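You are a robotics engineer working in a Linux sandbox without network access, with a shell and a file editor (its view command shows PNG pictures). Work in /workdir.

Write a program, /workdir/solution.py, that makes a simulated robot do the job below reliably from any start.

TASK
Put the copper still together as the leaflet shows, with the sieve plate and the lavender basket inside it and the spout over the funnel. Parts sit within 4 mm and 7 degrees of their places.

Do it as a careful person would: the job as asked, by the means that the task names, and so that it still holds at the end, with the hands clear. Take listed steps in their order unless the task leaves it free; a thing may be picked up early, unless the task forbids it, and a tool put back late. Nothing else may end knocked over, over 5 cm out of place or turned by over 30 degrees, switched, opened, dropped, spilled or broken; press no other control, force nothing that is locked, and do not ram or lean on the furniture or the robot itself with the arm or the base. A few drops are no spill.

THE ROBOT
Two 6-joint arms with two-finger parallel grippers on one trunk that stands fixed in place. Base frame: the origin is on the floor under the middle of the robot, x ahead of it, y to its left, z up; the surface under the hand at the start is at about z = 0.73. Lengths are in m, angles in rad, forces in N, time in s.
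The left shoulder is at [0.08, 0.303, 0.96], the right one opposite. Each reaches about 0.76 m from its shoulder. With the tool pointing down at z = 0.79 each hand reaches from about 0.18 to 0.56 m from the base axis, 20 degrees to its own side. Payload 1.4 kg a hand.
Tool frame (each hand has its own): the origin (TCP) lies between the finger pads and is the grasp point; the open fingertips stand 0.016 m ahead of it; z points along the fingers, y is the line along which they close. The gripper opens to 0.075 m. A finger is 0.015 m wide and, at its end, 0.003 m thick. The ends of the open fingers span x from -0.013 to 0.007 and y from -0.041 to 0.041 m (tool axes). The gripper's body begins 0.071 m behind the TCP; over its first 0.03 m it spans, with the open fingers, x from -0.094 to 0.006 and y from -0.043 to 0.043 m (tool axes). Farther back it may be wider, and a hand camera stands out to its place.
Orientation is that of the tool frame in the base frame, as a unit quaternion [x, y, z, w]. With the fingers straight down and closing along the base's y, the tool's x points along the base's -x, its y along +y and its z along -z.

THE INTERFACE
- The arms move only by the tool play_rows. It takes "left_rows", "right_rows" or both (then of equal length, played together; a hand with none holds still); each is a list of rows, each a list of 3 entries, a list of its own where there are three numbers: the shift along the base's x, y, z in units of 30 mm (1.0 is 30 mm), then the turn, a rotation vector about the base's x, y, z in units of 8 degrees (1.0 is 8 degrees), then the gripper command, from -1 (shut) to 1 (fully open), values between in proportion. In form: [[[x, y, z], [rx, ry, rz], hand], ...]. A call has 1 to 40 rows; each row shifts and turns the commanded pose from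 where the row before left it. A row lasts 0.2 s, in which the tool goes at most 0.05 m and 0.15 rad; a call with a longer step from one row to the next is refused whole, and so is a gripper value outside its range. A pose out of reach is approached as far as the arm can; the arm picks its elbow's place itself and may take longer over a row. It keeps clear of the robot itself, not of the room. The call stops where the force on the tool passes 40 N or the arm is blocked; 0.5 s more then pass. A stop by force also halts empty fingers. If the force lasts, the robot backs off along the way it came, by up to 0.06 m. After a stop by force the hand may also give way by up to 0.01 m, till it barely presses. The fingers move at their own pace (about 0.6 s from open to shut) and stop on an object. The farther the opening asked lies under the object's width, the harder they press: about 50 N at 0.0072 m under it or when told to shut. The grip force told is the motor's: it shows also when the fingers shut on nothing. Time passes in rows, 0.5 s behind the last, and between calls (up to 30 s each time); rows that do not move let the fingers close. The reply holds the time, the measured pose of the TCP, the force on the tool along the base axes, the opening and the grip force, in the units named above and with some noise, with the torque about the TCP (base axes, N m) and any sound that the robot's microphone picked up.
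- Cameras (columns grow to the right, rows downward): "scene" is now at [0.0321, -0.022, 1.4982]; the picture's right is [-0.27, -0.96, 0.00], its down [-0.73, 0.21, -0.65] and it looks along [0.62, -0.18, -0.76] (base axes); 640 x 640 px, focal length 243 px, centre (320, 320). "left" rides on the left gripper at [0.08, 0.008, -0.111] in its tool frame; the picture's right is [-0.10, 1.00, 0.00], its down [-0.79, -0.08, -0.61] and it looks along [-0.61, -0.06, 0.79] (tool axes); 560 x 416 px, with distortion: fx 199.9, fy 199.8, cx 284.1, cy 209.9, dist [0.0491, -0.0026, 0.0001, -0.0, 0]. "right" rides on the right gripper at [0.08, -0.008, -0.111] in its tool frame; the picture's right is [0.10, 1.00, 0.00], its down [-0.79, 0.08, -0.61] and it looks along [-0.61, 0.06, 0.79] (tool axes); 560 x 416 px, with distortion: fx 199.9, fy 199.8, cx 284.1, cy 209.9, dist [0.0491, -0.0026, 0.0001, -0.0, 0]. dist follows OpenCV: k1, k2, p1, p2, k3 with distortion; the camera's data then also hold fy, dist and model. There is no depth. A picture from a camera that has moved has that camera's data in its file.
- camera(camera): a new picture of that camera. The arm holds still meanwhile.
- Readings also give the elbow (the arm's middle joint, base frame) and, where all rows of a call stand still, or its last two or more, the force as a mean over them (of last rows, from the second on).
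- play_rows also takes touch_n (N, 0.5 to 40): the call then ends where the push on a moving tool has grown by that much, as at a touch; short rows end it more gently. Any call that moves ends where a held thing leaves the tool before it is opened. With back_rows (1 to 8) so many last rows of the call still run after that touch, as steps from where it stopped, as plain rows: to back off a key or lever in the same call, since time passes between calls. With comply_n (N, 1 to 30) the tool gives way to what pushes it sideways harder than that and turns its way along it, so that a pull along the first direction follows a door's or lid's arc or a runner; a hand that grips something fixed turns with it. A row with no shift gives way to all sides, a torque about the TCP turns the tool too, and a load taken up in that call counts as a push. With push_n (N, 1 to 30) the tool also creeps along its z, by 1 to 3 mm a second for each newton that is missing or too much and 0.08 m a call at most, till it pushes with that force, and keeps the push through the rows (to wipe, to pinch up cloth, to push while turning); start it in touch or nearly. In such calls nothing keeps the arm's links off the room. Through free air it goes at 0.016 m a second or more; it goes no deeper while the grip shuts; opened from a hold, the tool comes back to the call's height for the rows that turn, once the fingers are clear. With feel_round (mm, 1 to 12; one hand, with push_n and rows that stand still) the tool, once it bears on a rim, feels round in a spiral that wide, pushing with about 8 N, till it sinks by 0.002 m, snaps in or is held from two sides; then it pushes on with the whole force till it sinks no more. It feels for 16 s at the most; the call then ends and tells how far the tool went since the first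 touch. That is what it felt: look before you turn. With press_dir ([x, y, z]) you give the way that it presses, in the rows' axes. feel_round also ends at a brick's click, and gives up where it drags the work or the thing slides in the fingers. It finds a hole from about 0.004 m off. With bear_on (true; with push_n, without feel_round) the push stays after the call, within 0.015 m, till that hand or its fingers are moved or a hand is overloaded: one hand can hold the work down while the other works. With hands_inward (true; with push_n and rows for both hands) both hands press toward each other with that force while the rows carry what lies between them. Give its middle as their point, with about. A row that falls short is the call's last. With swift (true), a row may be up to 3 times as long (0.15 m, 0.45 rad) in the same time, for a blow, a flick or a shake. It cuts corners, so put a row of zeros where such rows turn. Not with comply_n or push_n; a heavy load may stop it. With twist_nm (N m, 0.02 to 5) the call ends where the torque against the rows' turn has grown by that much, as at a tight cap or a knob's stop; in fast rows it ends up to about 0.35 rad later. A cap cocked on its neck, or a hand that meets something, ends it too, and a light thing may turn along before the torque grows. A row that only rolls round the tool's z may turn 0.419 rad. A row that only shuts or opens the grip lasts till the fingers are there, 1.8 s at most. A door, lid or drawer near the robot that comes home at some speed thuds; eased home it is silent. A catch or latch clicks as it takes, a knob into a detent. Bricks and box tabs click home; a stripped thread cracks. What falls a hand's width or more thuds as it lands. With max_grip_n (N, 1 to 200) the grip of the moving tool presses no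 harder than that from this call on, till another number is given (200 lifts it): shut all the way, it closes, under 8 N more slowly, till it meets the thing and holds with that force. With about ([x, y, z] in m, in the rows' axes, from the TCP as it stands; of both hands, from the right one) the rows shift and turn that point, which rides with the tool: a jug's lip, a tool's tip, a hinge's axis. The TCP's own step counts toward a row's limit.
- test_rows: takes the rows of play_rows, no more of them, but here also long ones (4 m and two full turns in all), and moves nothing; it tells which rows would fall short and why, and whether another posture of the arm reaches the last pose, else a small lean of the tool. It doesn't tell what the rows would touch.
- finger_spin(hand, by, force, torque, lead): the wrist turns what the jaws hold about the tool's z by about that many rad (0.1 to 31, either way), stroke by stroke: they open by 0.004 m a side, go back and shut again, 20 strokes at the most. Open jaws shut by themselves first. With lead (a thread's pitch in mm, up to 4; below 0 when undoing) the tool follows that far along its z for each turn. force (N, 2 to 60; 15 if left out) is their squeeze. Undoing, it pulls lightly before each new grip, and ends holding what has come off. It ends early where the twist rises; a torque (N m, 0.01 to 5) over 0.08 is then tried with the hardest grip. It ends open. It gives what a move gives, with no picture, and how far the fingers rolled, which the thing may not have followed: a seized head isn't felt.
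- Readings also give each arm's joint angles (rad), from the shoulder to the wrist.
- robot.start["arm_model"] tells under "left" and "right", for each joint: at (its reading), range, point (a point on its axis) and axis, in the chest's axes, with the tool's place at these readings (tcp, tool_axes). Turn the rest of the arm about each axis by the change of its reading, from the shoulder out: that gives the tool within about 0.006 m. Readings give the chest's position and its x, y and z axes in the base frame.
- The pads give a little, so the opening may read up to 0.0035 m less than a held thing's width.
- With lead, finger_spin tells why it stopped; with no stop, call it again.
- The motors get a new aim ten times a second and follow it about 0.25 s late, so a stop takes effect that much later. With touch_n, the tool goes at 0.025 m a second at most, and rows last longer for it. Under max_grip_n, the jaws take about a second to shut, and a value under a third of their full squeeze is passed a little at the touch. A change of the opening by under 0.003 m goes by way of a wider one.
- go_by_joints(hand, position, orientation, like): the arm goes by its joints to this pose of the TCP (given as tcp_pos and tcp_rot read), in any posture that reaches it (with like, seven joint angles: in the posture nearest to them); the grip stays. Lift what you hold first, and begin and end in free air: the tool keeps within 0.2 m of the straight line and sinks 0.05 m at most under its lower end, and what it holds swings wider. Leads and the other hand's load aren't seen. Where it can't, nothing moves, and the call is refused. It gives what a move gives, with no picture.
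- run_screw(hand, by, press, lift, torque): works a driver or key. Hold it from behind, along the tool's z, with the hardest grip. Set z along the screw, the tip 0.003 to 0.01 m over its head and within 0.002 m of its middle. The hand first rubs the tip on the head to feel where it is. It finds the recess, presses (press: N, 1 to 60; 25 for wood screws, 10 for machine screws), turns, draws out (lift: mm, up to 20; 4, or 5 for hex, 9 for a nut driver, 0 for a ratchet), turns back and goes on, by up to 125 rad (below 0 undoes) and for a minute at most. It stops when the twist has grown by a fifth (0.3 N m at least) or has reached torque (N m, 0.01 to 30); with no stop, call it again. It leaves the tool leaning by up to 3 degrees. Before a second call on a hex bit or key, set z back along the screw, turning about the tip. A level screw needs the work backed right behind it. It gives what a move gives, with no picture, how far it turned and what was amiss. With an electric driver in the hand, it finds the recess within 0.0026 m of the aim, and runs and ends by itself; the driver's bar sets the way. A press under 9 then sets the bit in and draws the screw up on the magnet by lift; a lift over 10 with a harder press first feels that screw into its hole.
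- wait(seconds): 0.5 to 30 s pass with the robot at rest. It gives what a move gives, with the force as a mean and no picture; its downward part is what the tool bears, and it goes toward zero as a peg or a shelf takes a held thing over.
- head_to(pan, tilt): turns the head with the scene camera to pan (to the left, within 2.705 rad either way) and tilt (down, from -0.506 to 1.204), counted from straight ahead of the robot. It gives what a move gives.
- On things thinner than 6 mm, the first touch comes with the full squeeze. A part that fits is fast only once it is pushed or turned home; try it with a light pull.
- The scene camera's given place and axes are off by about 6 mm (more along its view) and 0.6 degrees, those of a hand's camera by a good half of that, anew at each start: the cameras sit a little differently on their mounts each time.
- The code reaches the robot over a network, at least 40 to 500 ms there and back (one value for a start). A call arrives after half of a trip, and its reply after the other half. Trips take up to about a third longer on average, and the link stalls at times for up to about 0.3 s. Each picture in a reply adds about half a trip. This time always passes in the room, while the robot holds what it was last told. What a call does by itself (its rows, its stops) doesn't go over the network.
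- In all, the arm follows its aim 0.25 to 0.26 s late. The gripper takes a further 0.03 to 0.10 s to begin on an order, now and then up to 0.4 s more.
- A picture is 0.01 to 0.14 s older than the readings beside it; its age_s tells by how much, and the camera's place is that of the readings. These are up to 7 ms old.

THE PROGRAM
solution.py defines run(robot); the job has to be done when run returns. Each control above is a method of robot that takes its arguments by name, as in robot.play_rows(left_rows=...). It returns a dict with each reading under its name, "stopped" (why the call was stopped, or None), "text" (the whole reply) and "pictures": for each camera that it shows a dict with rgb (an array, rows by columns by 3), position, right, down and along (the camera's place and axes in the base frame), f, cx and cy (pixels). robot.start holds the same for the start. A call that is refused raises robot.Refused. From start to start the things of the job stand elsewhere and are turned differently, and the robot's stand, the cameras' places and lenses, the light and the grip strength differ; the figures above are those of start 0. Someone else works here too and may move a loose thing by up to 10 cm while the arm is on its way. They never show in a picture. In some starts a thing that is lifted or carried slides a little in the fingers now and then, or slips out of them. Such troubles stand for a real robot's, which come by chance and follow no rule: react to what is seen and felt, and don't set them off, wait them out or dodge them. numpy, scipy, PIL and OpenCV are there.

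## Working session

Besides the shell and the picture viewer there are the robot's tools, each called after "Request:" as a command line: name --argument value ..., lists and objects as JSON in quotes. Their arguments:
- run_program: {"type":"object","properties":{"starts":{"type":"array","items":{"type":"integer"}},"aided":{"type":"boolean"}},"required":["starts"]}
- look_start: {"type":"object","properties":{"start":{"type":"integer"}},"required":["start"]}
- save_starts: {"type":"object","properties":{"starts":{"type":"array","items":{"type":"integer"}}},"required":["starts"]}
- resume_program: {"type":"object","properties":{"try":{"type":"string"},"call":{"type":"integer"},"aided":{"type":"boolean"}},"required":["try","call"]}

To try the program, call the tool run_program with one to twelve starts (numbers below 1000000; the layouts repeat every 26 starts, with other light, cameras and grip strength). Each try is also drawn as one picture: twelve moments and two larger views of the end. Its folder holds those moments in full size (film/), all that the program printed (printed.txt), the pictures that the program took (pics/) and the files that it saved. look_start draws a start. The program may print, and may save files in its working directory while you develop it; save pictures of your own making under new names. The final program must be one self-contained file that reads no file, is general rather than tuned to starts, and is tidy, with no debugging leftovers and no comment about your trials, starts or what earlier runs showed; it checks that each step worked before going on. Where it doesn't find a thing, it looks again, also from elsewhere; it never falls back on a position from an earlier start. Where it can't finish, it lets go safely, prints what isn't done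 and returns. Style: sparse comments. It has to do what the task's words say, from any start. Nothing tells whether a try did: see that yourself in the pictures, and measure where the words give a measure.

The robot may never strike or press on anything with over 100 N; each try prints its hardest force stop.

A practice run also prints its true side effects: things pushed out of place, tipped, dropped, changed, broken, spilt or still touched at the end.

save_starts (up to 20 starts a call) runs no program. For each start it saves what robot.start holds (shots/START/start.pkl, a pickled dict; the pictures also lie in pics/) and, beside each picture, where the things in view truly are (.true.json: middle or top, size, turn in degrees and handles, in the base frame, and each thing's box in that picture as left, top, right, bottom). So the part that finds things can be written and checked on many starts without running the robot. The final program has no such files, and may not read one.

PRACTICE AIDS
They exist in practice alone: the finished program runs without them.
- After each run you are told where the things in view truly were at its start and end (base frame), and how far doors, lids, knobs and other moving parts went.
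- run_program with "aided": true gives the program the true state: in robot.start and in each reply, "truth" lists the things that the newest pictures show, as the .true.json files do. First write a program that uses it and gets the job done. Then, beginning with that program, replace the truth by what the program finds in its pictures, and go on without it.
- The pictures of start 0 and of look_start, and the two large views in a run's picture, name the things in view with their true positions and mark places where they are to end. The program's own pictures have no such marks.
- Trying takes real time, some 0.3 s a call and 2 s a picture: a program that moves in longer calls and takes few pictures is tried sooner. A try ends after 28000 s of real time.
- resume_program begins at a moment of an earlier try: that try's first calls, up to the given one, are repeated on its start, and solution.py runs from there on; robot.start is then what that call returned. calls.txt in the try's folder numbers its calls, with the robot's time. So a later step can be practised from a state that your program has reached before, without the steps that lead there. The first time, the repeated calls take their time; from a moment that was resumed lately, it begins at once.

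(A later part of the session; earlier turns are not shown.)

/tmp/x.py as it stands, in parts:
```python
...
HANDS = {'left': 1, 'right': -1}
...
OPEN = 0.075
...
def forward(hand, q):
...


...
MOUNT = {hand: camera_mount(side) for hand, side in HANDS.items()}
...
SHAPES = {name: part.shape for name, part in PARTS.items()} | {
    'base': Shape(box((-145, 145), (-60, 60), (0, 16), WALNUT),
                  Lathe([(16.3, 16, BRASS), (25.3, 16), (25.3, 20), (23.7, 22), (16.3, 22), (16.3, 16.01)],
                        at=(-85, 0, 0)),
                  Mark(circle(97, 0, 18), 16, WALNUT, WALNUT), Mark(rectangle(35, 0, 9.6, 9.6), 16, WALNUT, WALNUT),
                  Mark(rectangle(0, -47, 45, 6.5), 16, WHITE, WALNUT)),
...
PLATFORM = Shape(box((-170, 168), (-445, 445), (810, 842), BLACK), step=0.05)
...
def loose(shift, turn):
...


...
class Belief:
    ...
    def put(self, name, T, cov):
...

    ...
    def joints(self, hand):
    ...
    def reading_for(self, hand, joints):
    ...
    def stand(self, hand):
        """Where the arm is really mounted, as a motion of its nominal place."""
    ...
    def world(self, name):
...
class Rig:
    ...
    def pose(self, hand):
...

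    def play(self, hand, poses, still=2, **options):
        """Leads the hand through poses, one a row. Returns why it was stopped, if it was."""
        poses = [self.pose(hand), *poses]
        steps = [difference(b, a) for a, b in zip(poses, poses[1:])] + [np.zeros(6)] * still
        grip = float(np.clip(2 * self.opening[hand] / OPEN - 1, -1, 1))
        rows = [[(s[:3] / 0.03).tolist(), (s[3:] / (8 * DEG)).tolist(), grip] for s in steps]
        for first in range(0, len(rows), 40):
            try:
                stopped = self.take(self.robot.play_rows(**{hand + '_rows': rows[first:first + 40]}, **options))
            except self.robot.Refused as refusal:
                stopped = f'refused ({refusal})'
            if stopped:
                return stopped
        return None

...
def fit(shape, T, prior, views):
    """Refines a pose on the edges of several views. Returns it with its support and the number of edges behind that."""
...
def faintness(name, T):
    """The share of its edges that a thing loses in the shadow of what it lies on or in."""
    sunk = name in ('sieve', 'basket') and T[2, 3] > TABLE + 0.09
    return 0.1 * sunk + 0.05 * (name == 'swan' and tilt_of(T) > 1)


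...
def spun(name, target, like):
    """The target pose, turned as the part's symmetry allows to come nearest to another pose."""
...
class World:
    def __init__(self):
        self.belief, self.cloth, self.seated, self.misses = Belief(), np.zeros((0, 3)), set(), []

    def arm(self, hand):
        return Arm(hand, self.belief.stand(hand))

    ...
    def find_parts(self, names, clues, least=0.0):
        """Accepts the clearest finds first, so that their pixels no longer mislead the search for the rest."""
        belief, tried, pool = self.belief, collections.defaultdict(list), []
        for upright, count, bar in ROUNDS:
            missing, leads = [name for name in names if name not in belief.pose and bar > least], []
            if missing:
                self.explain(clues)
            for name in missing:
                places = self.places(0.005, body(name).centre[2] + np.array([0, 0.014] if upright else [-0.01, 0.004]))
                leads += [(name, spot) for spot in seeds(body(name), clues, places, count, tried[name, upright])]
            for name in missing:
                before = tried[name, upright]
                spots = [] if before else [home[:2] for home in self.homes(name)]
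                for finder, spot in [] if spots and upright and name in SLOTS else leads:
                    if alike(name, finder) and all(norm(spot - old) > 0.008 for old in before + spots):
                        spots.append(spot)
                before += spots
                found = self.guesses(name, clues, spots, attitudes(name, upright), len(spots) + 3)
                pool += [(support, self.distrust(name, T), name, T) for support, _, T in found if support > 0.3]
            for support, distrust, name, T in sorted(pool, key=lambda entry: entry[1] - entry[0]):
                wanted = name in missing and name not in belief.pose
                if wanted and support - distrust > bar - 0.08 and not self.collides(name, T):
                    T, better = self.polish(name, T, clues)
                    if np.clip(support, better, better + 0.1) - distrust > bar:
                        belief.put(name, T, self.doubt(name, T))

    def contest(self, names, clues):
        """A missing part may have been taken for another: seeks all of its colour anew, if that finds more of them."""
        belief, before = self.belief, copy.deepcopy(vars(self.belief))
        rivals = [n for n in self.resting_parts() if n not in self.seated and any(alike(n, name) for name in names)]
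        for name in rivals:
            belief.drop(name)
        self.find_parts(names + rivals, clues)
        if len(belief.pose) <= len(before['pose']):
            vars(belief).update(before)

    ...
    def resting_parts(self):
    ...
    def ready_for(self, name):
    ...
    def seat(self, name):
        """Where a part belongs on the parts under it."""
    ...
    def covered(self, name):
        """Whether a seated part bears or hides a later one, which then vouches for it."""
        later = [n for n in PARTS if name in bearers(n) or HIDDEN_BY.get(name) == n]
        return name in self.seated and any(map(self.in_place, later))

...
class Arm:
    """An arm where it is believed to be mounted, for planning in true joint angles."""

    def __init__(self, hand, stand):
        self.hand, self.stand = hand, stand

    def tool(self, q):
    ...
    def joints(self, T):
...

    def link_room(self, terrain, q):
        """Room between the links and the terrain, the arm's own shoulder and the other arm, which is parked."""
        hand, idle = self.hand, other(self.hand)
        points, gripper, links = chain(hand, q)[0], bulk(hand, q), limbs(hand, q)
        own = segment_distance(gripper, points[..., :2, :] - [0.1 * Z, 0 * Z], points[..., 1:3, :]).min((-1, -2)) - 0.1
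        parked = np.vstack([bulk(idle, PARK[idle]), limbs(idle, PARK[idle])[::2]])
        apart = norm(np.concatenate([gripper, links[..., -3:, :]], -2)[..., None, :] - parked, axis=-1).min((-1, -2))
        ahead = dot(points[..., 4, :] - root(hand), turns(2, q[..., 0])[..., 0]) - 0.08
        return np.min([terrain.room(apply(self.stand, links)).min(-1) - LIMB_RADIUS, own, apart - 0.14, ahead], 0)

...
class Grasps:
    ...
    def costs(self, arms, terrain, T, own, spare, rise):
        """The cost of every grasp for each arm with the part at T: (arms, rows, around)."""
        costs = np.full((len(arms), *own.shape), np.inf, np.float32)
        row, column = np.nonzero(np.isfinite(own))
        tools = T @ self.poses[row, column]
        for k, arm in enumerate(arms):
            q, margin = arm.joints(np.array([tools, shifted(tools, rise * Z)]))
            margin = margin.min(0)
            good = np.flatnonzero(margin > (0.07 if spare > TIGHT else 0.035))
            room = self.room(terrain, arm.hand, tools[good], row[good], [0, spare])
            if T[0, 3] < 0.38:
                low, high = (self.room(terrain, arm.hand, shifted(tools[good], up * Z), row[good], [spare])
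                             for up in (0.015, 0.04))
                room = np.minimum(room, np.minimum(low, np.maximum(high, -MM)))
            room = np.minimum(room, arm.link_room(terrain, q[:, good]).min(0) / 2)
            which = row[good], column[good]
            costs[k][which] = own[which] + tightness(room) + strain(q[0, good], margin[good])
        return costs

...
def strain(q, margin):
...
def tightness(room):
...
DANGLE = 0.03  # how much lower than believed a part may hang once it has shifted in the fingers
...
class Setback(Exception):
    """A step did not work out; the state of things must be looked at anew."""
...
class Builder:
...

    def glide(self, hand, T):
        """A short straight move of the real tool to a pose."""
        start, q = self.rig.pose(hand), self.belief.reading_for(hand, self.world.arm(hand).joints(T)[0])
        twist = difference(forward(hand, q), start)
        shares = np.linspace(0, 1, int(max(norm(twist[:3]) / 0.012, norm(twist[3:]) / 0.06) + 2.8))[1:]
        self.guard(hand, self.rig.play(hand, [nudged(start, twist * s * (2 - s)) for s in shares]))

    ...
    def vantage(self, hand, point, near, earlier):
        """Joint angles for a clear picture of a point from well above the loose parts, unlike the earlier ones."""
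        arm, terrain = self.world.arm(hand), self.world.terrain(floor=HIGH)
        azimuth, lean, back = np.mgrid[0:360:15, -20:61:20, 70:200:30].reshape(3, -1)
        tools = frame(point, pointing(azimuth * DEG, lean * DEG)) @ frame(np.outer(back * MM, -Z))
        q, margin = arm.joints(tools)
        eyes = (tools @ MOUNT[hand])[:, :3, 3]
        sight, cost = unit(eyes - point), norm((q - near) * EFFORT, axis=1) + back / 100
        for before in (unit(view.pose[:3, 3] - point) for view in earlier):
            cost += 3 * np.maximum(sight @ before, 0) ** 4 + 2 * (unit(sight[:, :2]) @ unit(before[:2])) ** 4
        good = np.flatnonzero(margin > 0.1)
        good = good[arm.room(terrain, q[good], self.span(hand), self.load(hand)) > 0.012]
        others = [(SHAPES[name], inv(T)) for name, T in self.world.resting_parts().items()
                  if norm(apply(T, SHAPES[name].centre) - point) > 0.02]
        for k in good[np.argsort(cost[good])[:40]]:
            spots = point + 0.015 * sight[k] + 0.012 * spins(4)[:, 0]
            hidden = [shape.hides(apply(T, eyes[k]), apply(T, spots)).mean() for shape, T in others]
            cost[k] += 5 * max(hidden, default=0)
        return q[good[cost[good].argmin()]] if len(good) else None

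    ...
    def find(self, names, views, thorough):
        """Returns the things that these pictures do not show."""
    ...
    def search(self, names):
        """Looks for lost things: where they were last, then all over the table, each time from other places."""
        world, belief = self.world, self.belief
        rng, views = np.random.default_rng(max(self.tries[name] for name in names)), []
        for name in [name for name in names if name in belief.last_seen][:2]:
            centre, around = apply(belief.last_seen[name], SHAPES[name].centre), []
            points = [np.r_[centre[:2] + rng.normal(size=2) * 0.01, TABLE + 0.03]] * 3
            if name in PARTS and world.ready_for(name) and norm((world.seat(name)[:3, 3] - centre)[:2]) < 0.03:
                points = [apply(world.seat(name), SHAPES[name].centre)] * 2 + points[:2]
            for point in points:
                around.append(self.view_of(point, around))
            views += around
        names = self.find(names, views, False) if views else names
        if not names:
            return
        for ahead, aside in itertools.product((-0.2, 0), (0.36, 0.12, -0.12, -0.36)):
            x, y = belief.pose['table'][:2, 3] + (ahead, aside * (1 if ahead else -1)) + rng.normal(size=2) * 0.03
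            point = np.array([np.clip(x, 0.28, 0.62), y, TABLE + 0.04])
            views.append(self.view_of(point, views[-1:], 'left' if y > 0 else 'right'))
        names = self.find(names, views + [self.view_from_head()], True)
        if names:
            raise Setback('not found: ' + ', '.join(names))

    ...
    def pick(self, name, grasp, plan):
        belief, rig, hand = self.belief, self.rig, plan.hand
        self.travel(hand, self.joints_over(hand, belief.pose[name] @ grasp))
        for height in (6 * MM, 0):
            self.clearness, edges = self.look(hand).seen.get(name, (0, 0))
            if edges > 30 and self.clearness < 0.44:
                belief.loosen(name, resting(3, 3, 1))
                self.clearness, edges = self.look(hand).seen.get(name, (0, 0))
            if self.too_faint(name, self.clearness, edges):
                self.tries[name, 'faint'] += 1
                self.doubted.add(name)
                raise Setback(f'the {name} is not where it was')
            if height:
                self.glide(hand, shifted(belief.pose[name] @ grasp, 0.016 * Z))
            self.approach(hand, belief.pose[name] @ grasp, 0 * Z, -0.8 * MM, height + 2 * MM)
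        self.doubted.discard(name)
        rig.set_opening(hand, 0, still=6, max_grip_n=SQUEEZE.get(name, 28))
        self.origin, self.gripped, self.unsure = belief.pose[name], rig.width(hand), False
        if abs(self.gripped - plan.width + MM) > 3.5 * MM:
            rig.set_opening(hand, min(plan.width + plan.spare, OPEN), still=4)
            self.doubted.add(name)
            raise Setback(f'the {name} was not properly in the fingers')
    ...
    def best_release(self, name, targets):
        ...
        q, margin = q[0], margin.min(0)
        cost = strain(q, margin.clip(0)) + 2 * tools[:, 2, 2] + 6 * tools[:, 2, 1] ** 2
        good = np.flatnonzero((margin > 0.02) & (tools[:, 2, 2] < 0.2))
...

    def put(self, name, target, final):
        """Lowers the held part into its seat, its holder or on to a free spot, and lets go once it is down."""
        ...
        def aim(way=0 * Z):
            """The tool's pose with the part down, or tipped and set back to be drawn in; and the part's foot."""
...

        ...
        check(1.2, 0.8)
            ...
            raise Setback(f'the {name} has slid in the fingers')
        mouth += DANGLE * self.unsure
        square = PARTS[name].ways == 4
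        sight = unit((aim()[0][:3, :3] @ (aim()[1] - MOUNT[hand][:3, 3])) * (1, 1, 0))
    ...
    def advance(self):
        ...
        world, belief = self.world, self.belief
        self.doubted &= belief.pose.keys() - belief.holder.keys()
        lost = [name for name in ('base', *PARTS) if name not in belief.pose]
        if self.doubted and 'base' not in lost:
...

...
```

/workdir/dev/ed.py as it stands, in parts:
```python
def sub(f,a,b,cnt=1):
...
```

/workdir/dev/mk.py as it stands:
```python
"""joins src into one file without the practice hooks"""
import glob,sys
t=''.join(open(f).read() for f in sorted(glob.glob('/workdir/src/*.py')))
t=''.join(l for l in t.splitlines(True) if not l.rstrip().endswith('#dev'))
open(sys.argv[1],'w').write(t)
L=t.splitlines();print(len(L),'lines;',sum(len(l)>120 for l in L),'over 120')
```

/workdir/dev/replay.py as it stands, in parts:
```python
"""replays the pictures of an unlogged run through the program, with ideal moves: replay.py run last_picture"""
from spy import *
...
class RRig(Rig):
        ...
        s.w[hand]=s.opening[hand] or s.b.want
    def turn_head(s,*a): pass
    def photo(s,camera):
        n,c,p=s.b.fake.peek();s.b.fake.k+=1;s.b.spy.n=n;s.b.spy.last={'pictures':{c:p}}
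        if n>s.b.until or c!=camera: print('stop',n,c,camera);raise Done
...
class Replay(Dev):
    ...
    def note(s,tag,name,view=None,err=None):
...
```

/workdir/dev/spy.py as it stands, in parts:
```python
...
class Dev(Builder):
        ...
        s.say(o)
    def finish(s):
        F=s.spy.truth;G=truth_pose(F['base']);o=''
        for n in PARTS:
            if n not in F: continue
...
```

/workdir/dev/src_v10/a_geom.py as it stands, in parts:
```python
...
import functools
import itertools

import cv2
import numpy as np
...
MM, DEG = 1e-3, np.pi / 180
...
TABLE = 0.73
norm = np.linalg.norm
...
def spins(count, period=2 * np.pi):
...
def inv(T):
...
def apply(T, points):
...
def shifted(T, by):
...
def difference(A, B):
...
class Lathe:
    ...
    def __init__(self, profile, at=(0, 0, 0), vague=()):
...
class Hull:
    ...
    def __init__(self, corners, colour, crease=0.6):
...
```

```bash
cd /workdir/dev; export OMP_NUM_THREADS=1 OPENBLAS_NUM_THREADS=1; python - <<'E'
from ed import *
sub('a_geom.py',"import itertools\n","import itertools\nimport re\n")
sub(R,'''    def play(self, hand, poses, still=2, **options):
        """Leads the hand through poses, one a row. Returns why it was stopped, if it was."""
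        poses = [self.pose(hand), *poses]
        steps = [difference(b, a) for a, b in zip(poses, poses[1:])] + [np.zeros(6)] * still
        grip = float(np.clip(2 * self.opening[hand] / OPEN - 1, -1, 1))
        rows = [[(s[:3] / 0.03).tolist(), (s[3:] / (8 * DEG)).tolist(), grip] for s in steps]
''','''    def rows(self, hand, poses, still):
        poses = [self.pose(hand), *poses]
        steps = [difference(b, a) for a, b in zip(poses, poses[1:])] + [np.zeros(6)] * still
        grip = float(np.clip(2 * self.opening[hand] / OPEN - 1, -1, 1))
        return [[(s[:3] / 0.03).tolist(), (s[3:] / (8 * DEG)).tolist(), grip] for s in steps]

    def shortfall(self, hand, pose):
        """By how much the hand would fall short of a pose on the straight way there."""
        text = self.robot.test_rows(**{hand + '_rows': self.rows(hand, [pose], 0)})['text']
        self.text = text  #dev
        return max(map(float, re.findall(r'short by (\\d+\\.\\d+) m', text)), default=0)

    def play(self, hand, poses, still=2, **options):
        """Leads the hand through poses, one a row. Returns why it was stopped, if it was."""
        rows = self.rows(hand, poses, still)
''')
sub(P,'''    def __init__(self, hand, stand):
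        self.hand, self.stand = hand, stand
''','''    def __init__(self, hand, stand, refused):
        self.hand, self.stand, self.refused = hand, stand, refused
''')
sub(P,'''    def link_room(self, terrain, q):''','''    def dread(self, tools):
        """The cost of poses that are like those from which the robot has kept this hand."""
        eye = MOUNT[self.hand][:, 3]
        return sum(12 * np.exp(-(norm((tools - T) @ eye, axis=1) / 0.04) ** 2) for T in self.refused)

    def link_room(self, terrain, q):''')
sub(P,"tightness(room) + strain(q[0, good], margin[good])","tightness(room) + strain(q[0, good], margin[good]) + arm.dread(tools[good])")
sub(W,"""set(), []
        self.log""","""set(), []
        self.dim, self.refused = set(), {hand: [] for hand in HANDS}
        self.log""")
sub(W,"Arm(hand, self.belief.stand(hand))","Arm(hand, self.belief.stand(hand), self.refused[hand])")
sub(W,"""    sunk = name in ('sieve', 'basket') and T[2, 3] > TABLE + 0.09
""","""    height = T[2, 3] - TABLE
    sunk = name in ('sieve', 'basket') and height > 0.09 or name == 'coil' and 0.08 < height < 0.09
""")
sub(W,'''        """Whether a seated part bears or hides a later one, which then vouches for it."""''','''        """Whether a seated part is too dim to judge by, or bears or hides a later one, which then vouches for it."""''')
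sub(W,"return name in self.seated and any(map(self.in_place, later))","return name in self.seated and (name in self.dim or any(map(self.in_place, later)))")
sub(W,'''    def contest(self, names, clues):''','''    def recall(self, name, views, bar):
        """A lost part that was seen in its seat and not handled since may just be hard to make out there."""
        if name in self.seated and self.ready_for(name):
            T = spun(name, self.seat(name), self.belief.last_seen[name])
            if fit(SHAPES[name], T, loose(1, 2), views)[1] > bar:
                self.belief.put(name, T, loose(1, 2))
                self.dim.add(name)
        return name in self.belief.pose

    def contest(self, names, clues):''')
sub(W,'''                        spots.append(spot)
''','''                        spots.append(spot)
                if name in belief.last_seen and not upright and not before:
                    spots += list((belief.last_seen[name][:3, 3] + 0.024 * spins(6)[:, 0])[:, :2])
''')
sub(J,'''        names = self.find(names, views, False) if views else names
''','''        names = self.find(names, views, False) if views else names
        names = [name for name in names if not world.recall(name, views, max(0.5 - 0.06 * self.tries[name], 0.22))]
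''')
sub(J,'''        self.doubted &= belief.pose.keys() - belief.holder.keys()
''','''        self.doubted &= {name for name in belief.pose if name not in belief.holder and not world.covered(name)}
''')
sub(J,'''        others = [(SHAPES[name], inv(T)) for name, T in self.world.resting_parts().items()
                  if norm(apply(T, SHAPES[name].centre) - point) > 0.02]
''','''        others = [(SHAPES[name], inv(T)) for name, T in self.world.resting_parts().items()
                  if norm(apply(T, SHAPES[name].centre) - point) > 0.02] + [(PLATFORM, np.eye(4))]
''')
sub(J,"cost[k] += 5 * max(hidden, default=0)","cost[k] += 5 * max(hidden)")
sub(J,'''    def glide(self, hand, T):
        """A short straight move of the real tool to a pose."""
        start, q = self.rig.pose(hand), self.belief.reading_for(hand, self.world.arm(hand).joints(T)[0])
        twist = difference(forward(hand, q), start)
''','''    def as_read(self, hand, T):
        return forward(hand, self.belief.reading_for(hand, self.world.arm(hand).joints(T)[0]))

    def test_way(self, hand, T):
        """The robot keeps its hands off its own body, by margins that only it knows."""
        refused = self.world.refused[hand]
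        if self.rig.shortfall(hand, self.as_read(hand, T)) > (2.5 + len(refused)) * MM:
            refused.append(T)
            self.note('WAY ' + self.rig.text, 'base')  #dev
            raise Setback(f'the {hand} hand cannot get down there')
        if 'short' in self.rig.text: self.note('way ' + self.rig.text, 'base')  #dev

    def glide(self, hand, T):
        """A short straight move of the real tool to a pose."""
        start = self.rig.pose(hand)
        twist = difference(self.as_read(hand, T), start)
''')
sub(J,'''        for height in (6 * MM, 0):
''','''        self.test_way(hand, belief.pose[name] @ grasp)
        far = self.height(hand, belief.pose[name] @ grasp, 0 * Z) > 0.07
        for height in [0.04] * int(far) + [6 * MM, 0]:
''')
sub(J,"self.glide(hand, shifted(belief.pose[name] @ grasp, 0.016 * Z))","self.glide(hand, shifted(belief.pose[name] @ grasp, (height + 0.01) * Z))")
sub(J,'''        mouth += DANGLE * self.unsure
''','''        self.test_way(hand, aim()[0])
        mouth += DANGLE * self.unsure
''')
sub(J,"+ 2 * tools[:, 2, 2] + 6 * tools[:, 2, 1] ** 2","+ 2 * tools[:, 2, 2] + 6 * tools[:, 2, 1] ** 2 + arm.dread(tools)")
s=open('spy.py').read()
s=s.replace("    def finish(s):\n","    def finish(s):\n        if 'base' not in s.spy.truth: return\n")
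open('spy.py','w').write(s)
s=open('replay.py').read()
s=s.replace("    def turn_head(s,*a): pass\n","    def turn_head(s,*a): pass\n    def shortfall(s,*a): s.text='';return 0\n")
open('replay.py','w').write(s)
E
python mk.py /tmp/x.py; cat core.py; grep -h " hover " ../runs/030*/notes.txt | awk '{print $6}' | sort -n | awk '{a[NR]=$1} END{print a[int(NR*.1)],a[int(NR*.5)],a[int(NR*.8)],a[int(NR*.9)],a[NR]}'; cp stub.py ../solution.py
```

```text
2683 lines; 0 over 120
for _f in ['a_geom','b_arm','c_shapes','d_view','e_belief','f_rig','g_find','h_world','i_plan','j_task']: exec(compile(open(f'/workdir/src/{_f}.py').read(),_f+'.py','exec'))
np.set_printoptions(precision=4,suppress=True,linewidth=170)
32.7 40.8 59.7 69.2 98.7
```

Request:
run_program --starts '[92,89,87,101]' --aided true

```text
start 92: the program ran to its end; ended at 1358 s after 756 calls; force stops 0; side effects: none; picture: runs/036_start92/film.png
truly, at the start (base frame, m): still base middle [0.312, 0.033, 0.741], turned 56.0 degrees; spirit burner middle [0.316, 0.334, 0.758], turned 4.0 degrees; stove ring middle [0.291, 0.41, 0.766], turned 94.0 degrees; copper boiler middle [0.587, 0.422, 0.765], turned -170.0 degrees; sieve plate middle [0.387, 0.366, 0.754], turned -145.0 degrees; copper column middle [0.306, 0.262, 0.764], turned -89.0 degrees; lavender basket middle [0.423, 0.262, 0.761], turned -108.0 degrees; onion helmet middle [0.188, 0.432, 0.76], turned -95.0 degrees; square pillar middle [0.25, -0.185, 0.773], turned -90.0 degrees; blue receiving flask middle [0.494, -0.055, 0.754], turned 36.0 degrees; porcelain funnel middle [0.319, -0.41, 0.745], turned -68.0 degrees; cooling bucket middle [0.35, -0.224, 0.781], turned -163.0 degrees; cooling coil middle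 [0.373, -0.42, 0.755], turned 178.0 degrees; swan neck middle [0.467, -0.257, 0.782], turned -90.0 degrees; thermometer middle [0.204, -0.2, 0.745], turned -124.0 degrees; boiler board middle [0.31, 0.314, 0.736], turned -89.0 degrees
truly, at the end (base frame, m): still base middle [0.312, 0.033, 0.741], turned 56.0 degrees; spirit burner middle [0.263, -0.037, 0.762], turned -83.0 degrees; stove ring middle [0.264, -0.037, 0.77], turned 6.0 degrees; copper boiler middle [0.264, -0.038, 0.823], turned 116.0 degrees; copper column middle [0.264, -0.037, 0.876], turned -131.0 degrees; onion helmet middle [0.264, -0.037, 0.922], turned -169.0 degrees; square pillar middle [0.331, 0.062, 0.773], turned -34.0 degrees; blue receiving flask middle [0.367, 0.115, 0.764], turned 63.0 degrees; porcelain funnel middle [0.367, 0.116, 0.791], turned -43.0 degrees; cooling bucket middle [0.342, 0.077, 0.837], turned 56.0 degrees; cooling coil middle [0.332, 0.063, 0.855], turned -35.0 degrees; swan neck middle [0.298, 0.012, 0.93], turned 56.0 degrees; thermometer middle [0.265, -0.037, 0.977], turned 152.0 degrees; boiler board middle [0.31, 0.314, 0.736], turned -89.0 degrees; cooler board middle [0.355, -0.256, 0.766], turned -90.0 degrees
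Setback: the right hand cannot get down there
The still is assembled.
calls 756 real 1382 cpu 268 mem 388

start 89: the program ran to its end; ended at 1112 s after 680 calls; force stops 0; side effects: none; picture: runs/036_start89/film.png
truly, at the start (base frame, m): still base middle [0.422, 0.018, 0.741], turned 76.0 degrees; spirit burner middle [0.27, 0.181, 0.746], turned -169.0 degrees; stove ring middle [0.231, 0.263, 0.766], turned -133.0 degrees; copper boiler middle [0.427, 0.362, 0.773], turned -90.0 degrees; sieve plate middle [0.222, 0.014, 0.743], turned -29.0 degrees; copper column middle [0.325, 0.452, 0.756], turned -102.0 degrees; lavender basket middle [0.485, 0.441, 0.749], turned -165.0 degrees; onion helmet middle [0.197, 0.125, 0.758], turned 152.0 degrees; square pillar middle [0.246, -0.192, 0.773], turned -92.0 degrees; blue receiving flask middle [0.21, -0.353, 0.77], turned 97.0 degrees; porcelain funnel middle [0.182, -0.261, 0.745], turned 92.0 degrees; cooling bucket middle [0.363, -0.329, 0.781], turned -177.0 degrees; cooling coil middle [0.306, -0.242, 0.785], turned 134.0 degrees; swan neck middle [0.46, -0.27, 0.782], turned -92.0 degrees; thermometer middle [0.201, -0.103, 0.745], turned 121.0 degrees; boiler board middle [0.335, 0.31, 0.736], turned -90.0 degrees
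truly, at the end (base frame, m): still base middle [0.422, 0.018, 0.741], turned 76.0 degrees; spirit burner middle [0.401, -0.065, 0.762], turned -34.0 degrees; stove ring middle [0.401, -0.065, 0.77], turned 54.0 degrees; copper boiler middle [0.401, -0.066, 0.823], turned -151.0 degrees; copper column middle [0.401, -0.066, 0.876], turned 163.0 degrees; onion helmet middle [0.401, -0.065, 0.922], turned 84.0 degrees; square pillar middle [0.431, 0.052, 0.773], turned -104.0 degrees; blue receiving flask middle [0.447, 0.113, 0.764], turned -112.0 degrees; porcelain funnel middle [0.447, 0.113, 0.791], turned -75.0 degrees; cooling bucket middle [0.435, 0.069, 0.837], turned 77.0 degrees; cooling coil middle [0.432, 0.052, 0.855], turned 152.0 degrees; swan neck middle [0.416, -0.007, 0.93], turned 76.0 degrees; thermometer middle [0.402, -0.065, 0.977], turned -133.0 degrees; boiler board middle [0.335, 0.31, 0.736], turned -90.0 degrees; cooler board middle [0.348, -0.266, 0.766], turned -92.0 degrees
Setback: no way to take the funnel
Setback: the right hand cannot get down there
Setback: the right hand cannot get down there
The still is assembled.
calls 680 real 1110 cpu 207 mem 400

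start 87: the program ran to its end; ended at 1643 s after 792 calls; force stops 0; side effects: none; picture: runs/036_start87/film.png
truly, at the start (base frame, m): still base middle [0.388, -0.035, 0.741], turned -27.0 degrees; spirit burner middle [0.314, 0.401, 0.742], turned -160.0 degrees; stove ring middle [0.349, 0.231, 0.766], turned -85.0 degrees; copper boiler middle [0.477, 0.312, 0.773], turned -90.0 degrees; sieve plate middle [0.52, 0.149, 0.751], turned 155.0 degrees; copper column middle [0.517, 0.402, 0.756], turned 73.0 degrees; lavender basket middle [0.489, 0.228, 0.761], turned 114.0 degrees; onion helmet middle [0.44, 0.139, 0.76], turned -37.0 degrees; square pillar middle [0.28, -0.24, 0.773], turned -90.0 degrees; blue receiving flask middle [0.366, -0.224, 0.77], turned -87.0 degrees; porcelain funnel middle [0.353, -0.458, 0.745], turned -39.0 degrees; cooling bucket middle [0.289, -0.335, 0.781], turned -7.0 degrees; cooling coil middle [0.417, -0.341, 0.785], turned 12.0 degrees; swan neck middle [0.497, -0.31, 0.782], turned -90.0 degrees; thermometer middle [0.46, -0.433, 0.745], turned 16.0 degrees; cooler board middle [0.385, -0.31, 0.766], turned -90.0 degrees
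truly, at the end (base frame, m): still base middle [0.389, -0.035, 0.741], turned -27.0 degrees; spirit burner middle [0.312, 0.003, 0.762], turned -82.0 degrees; stove ring middle [0.312, 0.003, 0.77], turned -119.0 degrees; copper boiler middle [0.312, 0.003, 0.823], turned -139.0 degrees; copper column middle [0.312, 0.003, 0.876], turned 8.0 degrees; onion helmet middle [0.312, 0.003, 0.922], turned -43.0 degrees; square pillar middle [0.42, -0.051, 0.773], turned -27.0 degrees; blue receiving flask middle [0.475, -0.078, 0.764], turned -75.0 degrees; porcelain funnel middle [0.475, -0.078, 0.791], turned 17.0 degrees; cooling bucket middle [0.436, -0.059, 0.837], turned -28.0 degrees; cooling coil middle [0.421, -0.05, 0.855], turned 57.0 degrees; swan neck middle [0.365, -0.024, 0.93], turned -26.0 degrees; thermometer middle [0.311, 0.002, 0.977], turned 169.0 degrees; boiler board middle [0.385, 0.26, 0.736], turned -90.0 degrees; cooler board middle [0.385, -0.31, 0.766], turned -90.0 degrees
The still is assembled.
calls 792 real 1622 cpu 284 mem 369

start 101: the program ran to its end; ended at 1446 s after 661 calls; force stops 0; side effects: none; picture: runs/036_start101/film.png
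truly, at the start (base frame, m): still base middle [0.314, -0.129, 0.741], turned 3.0 degrees; spirit burner middle [0.265, 0.042, 0.746], turned 172.0 degrees; stove ring middle [0.397, 0.303, 0.754], turned -162.0 degrees; copper boiler middle [0.427, 0.212, 0.773], turned -90.0 degrees; sieve plate middle [0.206, 0.033, 0.743], turned -30.0 degrees; copper column middle [0.491, -0.017, 0.756], turned 72.0 degrees; lavender basket middle [0.483, 0.292, 0.749], turned -119.0 degrees; onion helmet middle [0.255, 0.329, 0.758], turned 67.0 degrees; square pillar middle [0.23, -0.351, 0.773], turned -91.0 degrees; blue receiving flask middle [0.411, -0.571, 0.747], turned 166.0 degrees; porcelain funnel middle [0.31, -0.286, 0.745], turned 72.0 degrees; cooling bucket middle [0.308, -0.529, 0.781], turned -99.0 degrees; swan neck middle [0.445, -0.425, 0.782], turned -91.0 degrees; thermometer middle [0.241, -0.279, 0.745], turned -35.0 degrees; cooler board middle [0.333, -0.423, 0.766], turned -91.0 degrees; still leaflet middle [0.638, -0.253, 0.863], turned -92.0 degrees
truly, at the end (base frame, m): still base middle [0.314, -0.129, 0.741], turned 3.0 degrees; stove ring middle [0.229, -0.134, 0.77], turned -174.0 degrees; copper boiler middle [0.229, -0.134, 0.823], turned -31.0 degrees; copper column middle [0.228, -0.134, 0.876], turned 105.0 degrees; onion helmet middle [0.228, -0.135, 0.922], turned -120.0 degrees; square pillar middle [0.349, -0.127, 0.773], turned -88.0 degrees; blue receiving flask middle [0.411, -0.124, 0.764], turned -173.0 degrees; porcelain funnel middle [0.41, -0.124, 0.791], turned 150.0 degrees; cooling bucket middle [0.367, -0.127, 0.837], turned 1.0 degrees; cooling coil middle [0.349, -0.128, 0.855], turned -58.0 degrees; swan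 neck middle [0.288, -0.132, 0.93], turned 3.0 degrees; thermometer middle [0.229, -0.135, 0.977], turned -77.0 degrees; cooler board middle [0.333, -0.423, 0.766], turned -91.0 degrees; boiler board middle [0.335, 0.16, 0.736], turned -90.0 degrees; still leaflet middle [0.638, -0.253, 0.863], turned -92.0 degrees
Setback: the seat of the stove has moved
The still is assembled.
calls 661 real 1356 cpu 229 mem 392
```

```bash
cd /workdir; for d in runs/036*; do echo $d; grep -E "WAY|way |SETBACK|LOST|RELOCK|FINAL|RIVAL|LOW" $d/notes.txt | cut -c1-260; done
```

```text
runs/036_start101
 41 flask    inspect   F0 -1 -1 w52 | flas 0.76/55 | abs t90 b-t -0.4 0.1 -0.8 t91.1 LOW bucket 0.05/216 RELOCK 0.48>0.49 0.48>0.48
 44 flask    hover     e-0.0 -2.6 54.6 r1.6 F-0 1 0 w52 | flas 0.71/90 | abs t90 b-t -0.3 0.1 -0.9 t91.3 LOW bucket 0.04/265 RELOCK 0.33>0.33 0.33>0.33
 49 flask    at grasp  e2.3 -0.9 6.4 r0.5 F-0 0 0 w52 | flas 0.64/113 | abs t90 b-t -0.3 0.1 -0.8 t91.4 LOW bucket 0.06/186 RELOCK 0.38>0.38 0.38>0.38
 55 flask    lifted    F-0 -0 -0 w33 | flas 0.55/90 | abs t90 b-t -0.3 0.2 -0.4 t91.1 LOW bucket 0.04/221 RELOCK 0.27>0.25 0.27>0.27
 76 bucket   inspect   F0 -1 0 w46 | buck 0.01/228 | abs t0 b-t -46.2 -50.2 1.1 t5.2 RELOCK 0.43>0.43 0.43>0.43
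 78 bucket   LOST     
 89 flask    inspect   F1 0 -0 w35 | flas 0.78/64 base 0.42/162 | abs t90 b-t -2.9 -0.5 0.3 t93.1 RELOCK 0.59>0.58 0.59>0.59
104 flask    over      e-1.3 4.0 30.1 r0.3 F0 0 -0 w16 | flas 0.75/72 base 0.53/187 | true 95 10 53 t0 b-t 0.1 0.5 -0.1 t0.2 RELOCK 0.60>0.59 0.60>0.60
107 flask    near      e0.8 -2.0 28.8 r0.9 F-1 1 0 w16 | flas 0.77/72 base 0.53/184 | true 97 4 52 t0 b-t 0.0 0.5 -0.5 t0.8 RELOCK 0.60>0.60 0.60>0.59
111 flask    near      e0.2 -1.5 16.8 r1.5 F1 -0 0 w16 | flas 0.75/71 base 0.48/186 | true 96 5 40 t0 b-t 0.2 0.2 -0.4 t1.5 RELOCK 0.60>0.58 0.60>0.58
118 flask    down      e1.0 -0.6 0.4 r0.8 F-1 1 1 w16 | flas 0.77/45 base 0.36/183 | true 97 5 23 t1 b-t 0.5 0.9 0.1 t0.8 RELOCK 0.56>0.57 0.56>0.55
122 flask    left      F-0 -1 -1 w38 | flas 0.72/70 base 0.52/168 | true 97 5 23 t0 b-t 0.3 1.1 -0.1 t1.1 RELOCK 0.62>0.62 0.62>0.62
253 stove    inspect   F-1 0 -0 w75 | stov 0.26/132 | abs t0 b-t -3.2 -1.3 -0.3 t0.1 RELOCK 0.39>0.39 0.39>0.39
269 base     SETBACK the seat of the stove has moved
605 swan     left      F0 0 0 w39 | swan 0.56/100 helm 0.55/80 | true 61 3 8 t0 b-t -1.2 0.8 0.0 t0.3 LOW column 0.31/33, coil 0.30/33
646 thermometer inspect   F0 -2 -2 w47 | ther 0.68/79 swan 0.40/65 | true -59 -3 47 t0 b-t -0.2 -1.3 0.2 t0.7 LOW column 0.31/45
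658 thermometer inspect   F0 -0 0 w47 | ther 0.70/79 swan 0.59/116 | true -59 -3 47 t0 b-t -0.1 -1.0 -0.5 t1.1 LOW column 0.32/34
660 thermometer inspect   F0 -0 -0 w47 | ther 0.69/77 swan 0.43/65 | true -59 -3 47 t0 b-t -0.0 -1.1 -0.1 t0.5 LOW column 0.32/42
999 FINAL fl0.2 pi0.2 bu1.6 fu0.9 st0.6 bu0.9y-2 bo0.6 co1.7 si1.2 co1.2 ba1.9 he1.9 sw1.8 th1.8
runs/036_start87
 37 flask    plan right c3.2 lean 20 20 True RELOCK 0.46>0.55 0.46>0.46
388 bucket   inspect   F0 1 -0 w75 | buck 0.67/225 pill 0.76/43 | true 16 -9 64 t0 b-t 0.4 -0.8 -0.7 t0.5 LOW boiler 0.32/62
429 boiler   down      e-1.1 1.8 1.4 r0.3 F-0 -0 2 w42 | boil 0.60/226 stov 0.58/41 | true -1 1 54 t3 b-t 0.2 0.3 0.4 t0.3 LOW swan 0.33/39
669 swan     near      e-1.1 -0.3 17.8 r0.6 F1 0 -0 w17 | swan 0.39/101 helm 0.61/124 | true 54 -23 27 t1 b-t -0.8 -4.0 -0.7 t0.4 LOW coil 0.28/50
678 swan     down      e1.8 0.2 0.7 r2.0 F1 0 3 w17 | swan 0.37/84 helm 0.58/92 | true 57 -20 13 t4 b-t -1.6 -5.5 -3.8 t1.7 LOW coil 0.17/33
686 coil     inspect   F-1 0 -0 w39 | coil 0.51/61 buck 0.47/219 | true -15 10 18 t1 b-t 0.3 1.3 -1.1 t1.5 LOW column 0.32/80
744 thermometer over      e5.4 -3.2 40.0 r1.1 F-1 -1 -1 w25 | ther 0.57/87 swan 0.66/181 | true -48 23 86 t2 b-t -0.4 -0.5 1.6 t0.8 LOW coil 0.29/42
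747 thermometer near      e-0.5 0.3 33.7 r0.6 F1 0 0 w25 | ther 0.57/88 swan 0.66/188 | true -54 27 80 t2 b-t -0.2 -0.7 1.3 t0.6 LOW coil 0.28/41
750 thermometer near      e-0.1 0.5 23.1 r0.6 F0 1 1 w25 | ther 0.56/88 swan 0.64/196 | true -54 28 69 t2 b-t 0.2 -1.4 1.6 t0.6 LOW coil 0.32/41
756 thermometer near      e0.5 -4.5 31.1 r3.7 F-0 1 -0 w25 | ther 0.58/86 swan 0.62/176 | true -53 23 78 t4 b-t 0.3 -0.1 0.3 t3.7 LOW coil 0.27/40
775 thermometer inspect   F-0 0 -0 w47 | ther 0.60/64 swan 0.54/35 | true -54 26 47 t0 b-t 1.1 -0.1 -0.7 t2.4 LOW boiler 0.30/54
787 funnel   inspect   F-1 -1 -2 w47 | funn 0.68/84 flas 0.68/24 | true 0 0 27 t0 b-t -0.1 0.4 0.6 t1.3 LOW boiler 0.32/30
791 thermometer inspect   F1 1 1 w47 | ther 0.69/77 swan 0.57/96 | true -54 26 47 t0 b-t 0.0 -0.2 -0.1 t0.7 LOW column 0.30/43
999 FINAL fl1.1 pi0.2 bu1.4 fu1.1 st1.4 bu0.7 bo1.4 co1.9 si1.3 co1.4 ba0.6 he1.4 sw1.5 th2.9
runs/036_start89
162 base     SETBACK no way to take the funnel
527 base     WAY right hand would fall short: row 1 (row 1: the arm would meet the robot's body; short by 0.011 m and 0.0 rad; no clear posture reaches the last pose from here; it does with the tool turned by [0.052, 0.262, 0.017] rad about the base axes)
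527 base     SETBACK the right hand cannot get down there
531 base     WAY right hand would fall short: row 1 (row 1: the arm would meet the robot's body; short by 0.028 m and 0.0 rad; no clear posture reaches the last pose from here; it does with the tool turned by [-0.122, 0.105, 0.209] rad about the base axes)
531 base     SETBACK the right hand cannot get down there
999 FINAL fl1.8 pi0.5 bu0.7 fu1.8 st0.7 bu0.9 bo1.6 co2.1 si1.6 co1.6 ba1.6 he0.7 sw0.6 th1.3
runs/036_start92
 75 pillar   inspect   F-2 -0 -1 w38 | pill 0.70/61 base 0.71/291 | abs t0 b-t 0.9 -0.2 -0.0 t0.0 LOW bucket 0.12/159
 78 pillar   hover     e0.3 -0.1 71.0 r0.3 F0 -0 -0 w36 | pill 0.70/62 base 0.73/290 | abs t0 b-t 0.9 -0.3 -0.1 t0.0 LOW bucket 0.09/104
 83 pillar   hover     e0.0 0.3 40.0 r0.4 F-0 1 0 w36 | pill 0.74/74 base 0.75/284 | abs t0 b-t 0.8 -0.3 -0.2 t0.0 LOW bucket 0.09/91
 87 pillar   at grasp  e-0.0 -0.2 8.1 r0.3 F1 0 -1 w36 | pill 0.72/89 base 0.74/240 | abs t0 b-t 0.7 -0.3 -0.2 t0.1 LOW bucket 0.07/36
 92 pillar   lifted    F0 0 -0 w17 | pill 0.69/95 base 0.75/284 | abs t1 b-t 0.6 -0.1 -0.2 t1.3 LOW bucket 0.07/66
121 bucket   inspect   F0 0 -0 w39 | buck 0.05/217 | abs t0 b-t 73.3 30.5 0.2 t1.0 RELOCK 0.43>0.45 0.43>0.43
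123 bucket   LOST     
129 bucket   search    F1 -0 0 w39 | pill 0.61/10 LOW boiler 0.30/47
171 funnel   hover     e0.1 -1.0 43.6 r0.3 F0 0 1 w52 | funn 0.74/121 flas 0.59/14 | abs t0 b-t 0.7 0.1 -0.0 t0.0 LOW boiler 0.25/55
181 funnel   lifted    F0 0 -1 w34 | funn 0.66/113 flas 0.61/14 | abs t0 b-t 0.4 0.4 0.5 t0.5 LOW boiler 0.27/55
628 swan     down      e-0.2 0.2 0.5 r0.6 F0 0 1 w17 | swan 0.68/70 helm 0.69/84 | true 35 50 9 t0 b-t -0.7 -0.5 -0.0 t0.5 LOW coil 0.29/36
632 swan     left      F-1 -1 -0 w39 | swan 0.64/101 helm 0.62/76 | true 35 49 8 t0 b-t -0.9 1.0 0.2 t0.6 LOW coil 0.32/34
638 base     WAY right hand would fall short: row 1 (row 1: the arm would meet the robot's body; short by 0.021 m and 0.0 rad; no clear posture reaches the last pose from here; it does with the tool turned by [-0.175, 0.192, -0.035] rad about the base axes)
638 base     SETBACK the right hand cannot get down there
644 thermometer LOST     
657 thermometer inspect   F0 1 -0 w44 | ther 0.20/64 swan 0.70/150 | abs t0 b-t 90.9 337.8 4.6 t19.3 LOW coil 0.33/65
657 thermometer LOST     
659 thermometer search    F-0 0 -0 w44 | swan 0.69/193 LOW coil 0.31/67
737 thermometer left      F-1 -0 -0 w47 | ther 0.60/70 swan 0.57/91 | true -33 -49 47 t0 b-t -1.3 0.9 -0.4 t1.2 LOW boiler 0.33/49
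753 thermometer inspect   F-0 1 -1 w47 | ther 0.58/66 swan 0.62/79 | true -33 -49 47 t0 b-t -0.4 -0.0 0.1 t1.3 LOW boiler 0.32/45
999 FINAL fl1.8 pi0.6 bu1.5 fu2.7 st0.7 bu0.4 bo0.7 co1.8 si0.7 co0.7 ba0.7 he0.7 sw0.6 th1.2
```

```bash
cd /workdir/dev; python mk.py /workdir/solution.py; cp /workdir/solution.py final_v4.py; wc /workdir/solution.py; grep -n "#dev" /workdir/solution.py | head; python -c "
import ast,sys
ast.parse(open('/workdir/solution.py').read()); print('ok')"; cp -r /workdir/src /workdir/dev/src_v11; ls /workdir/runs | tail -5; df -h /workdir | tail -1
```

```text
2683 lines; 0 over 120
  2683  17623 140124 /workdir/solution.py
ok
035_start92
036_start101
036_start87
036_start89
036_start92
/dev/vda        252G   14G   68G  18% /
```

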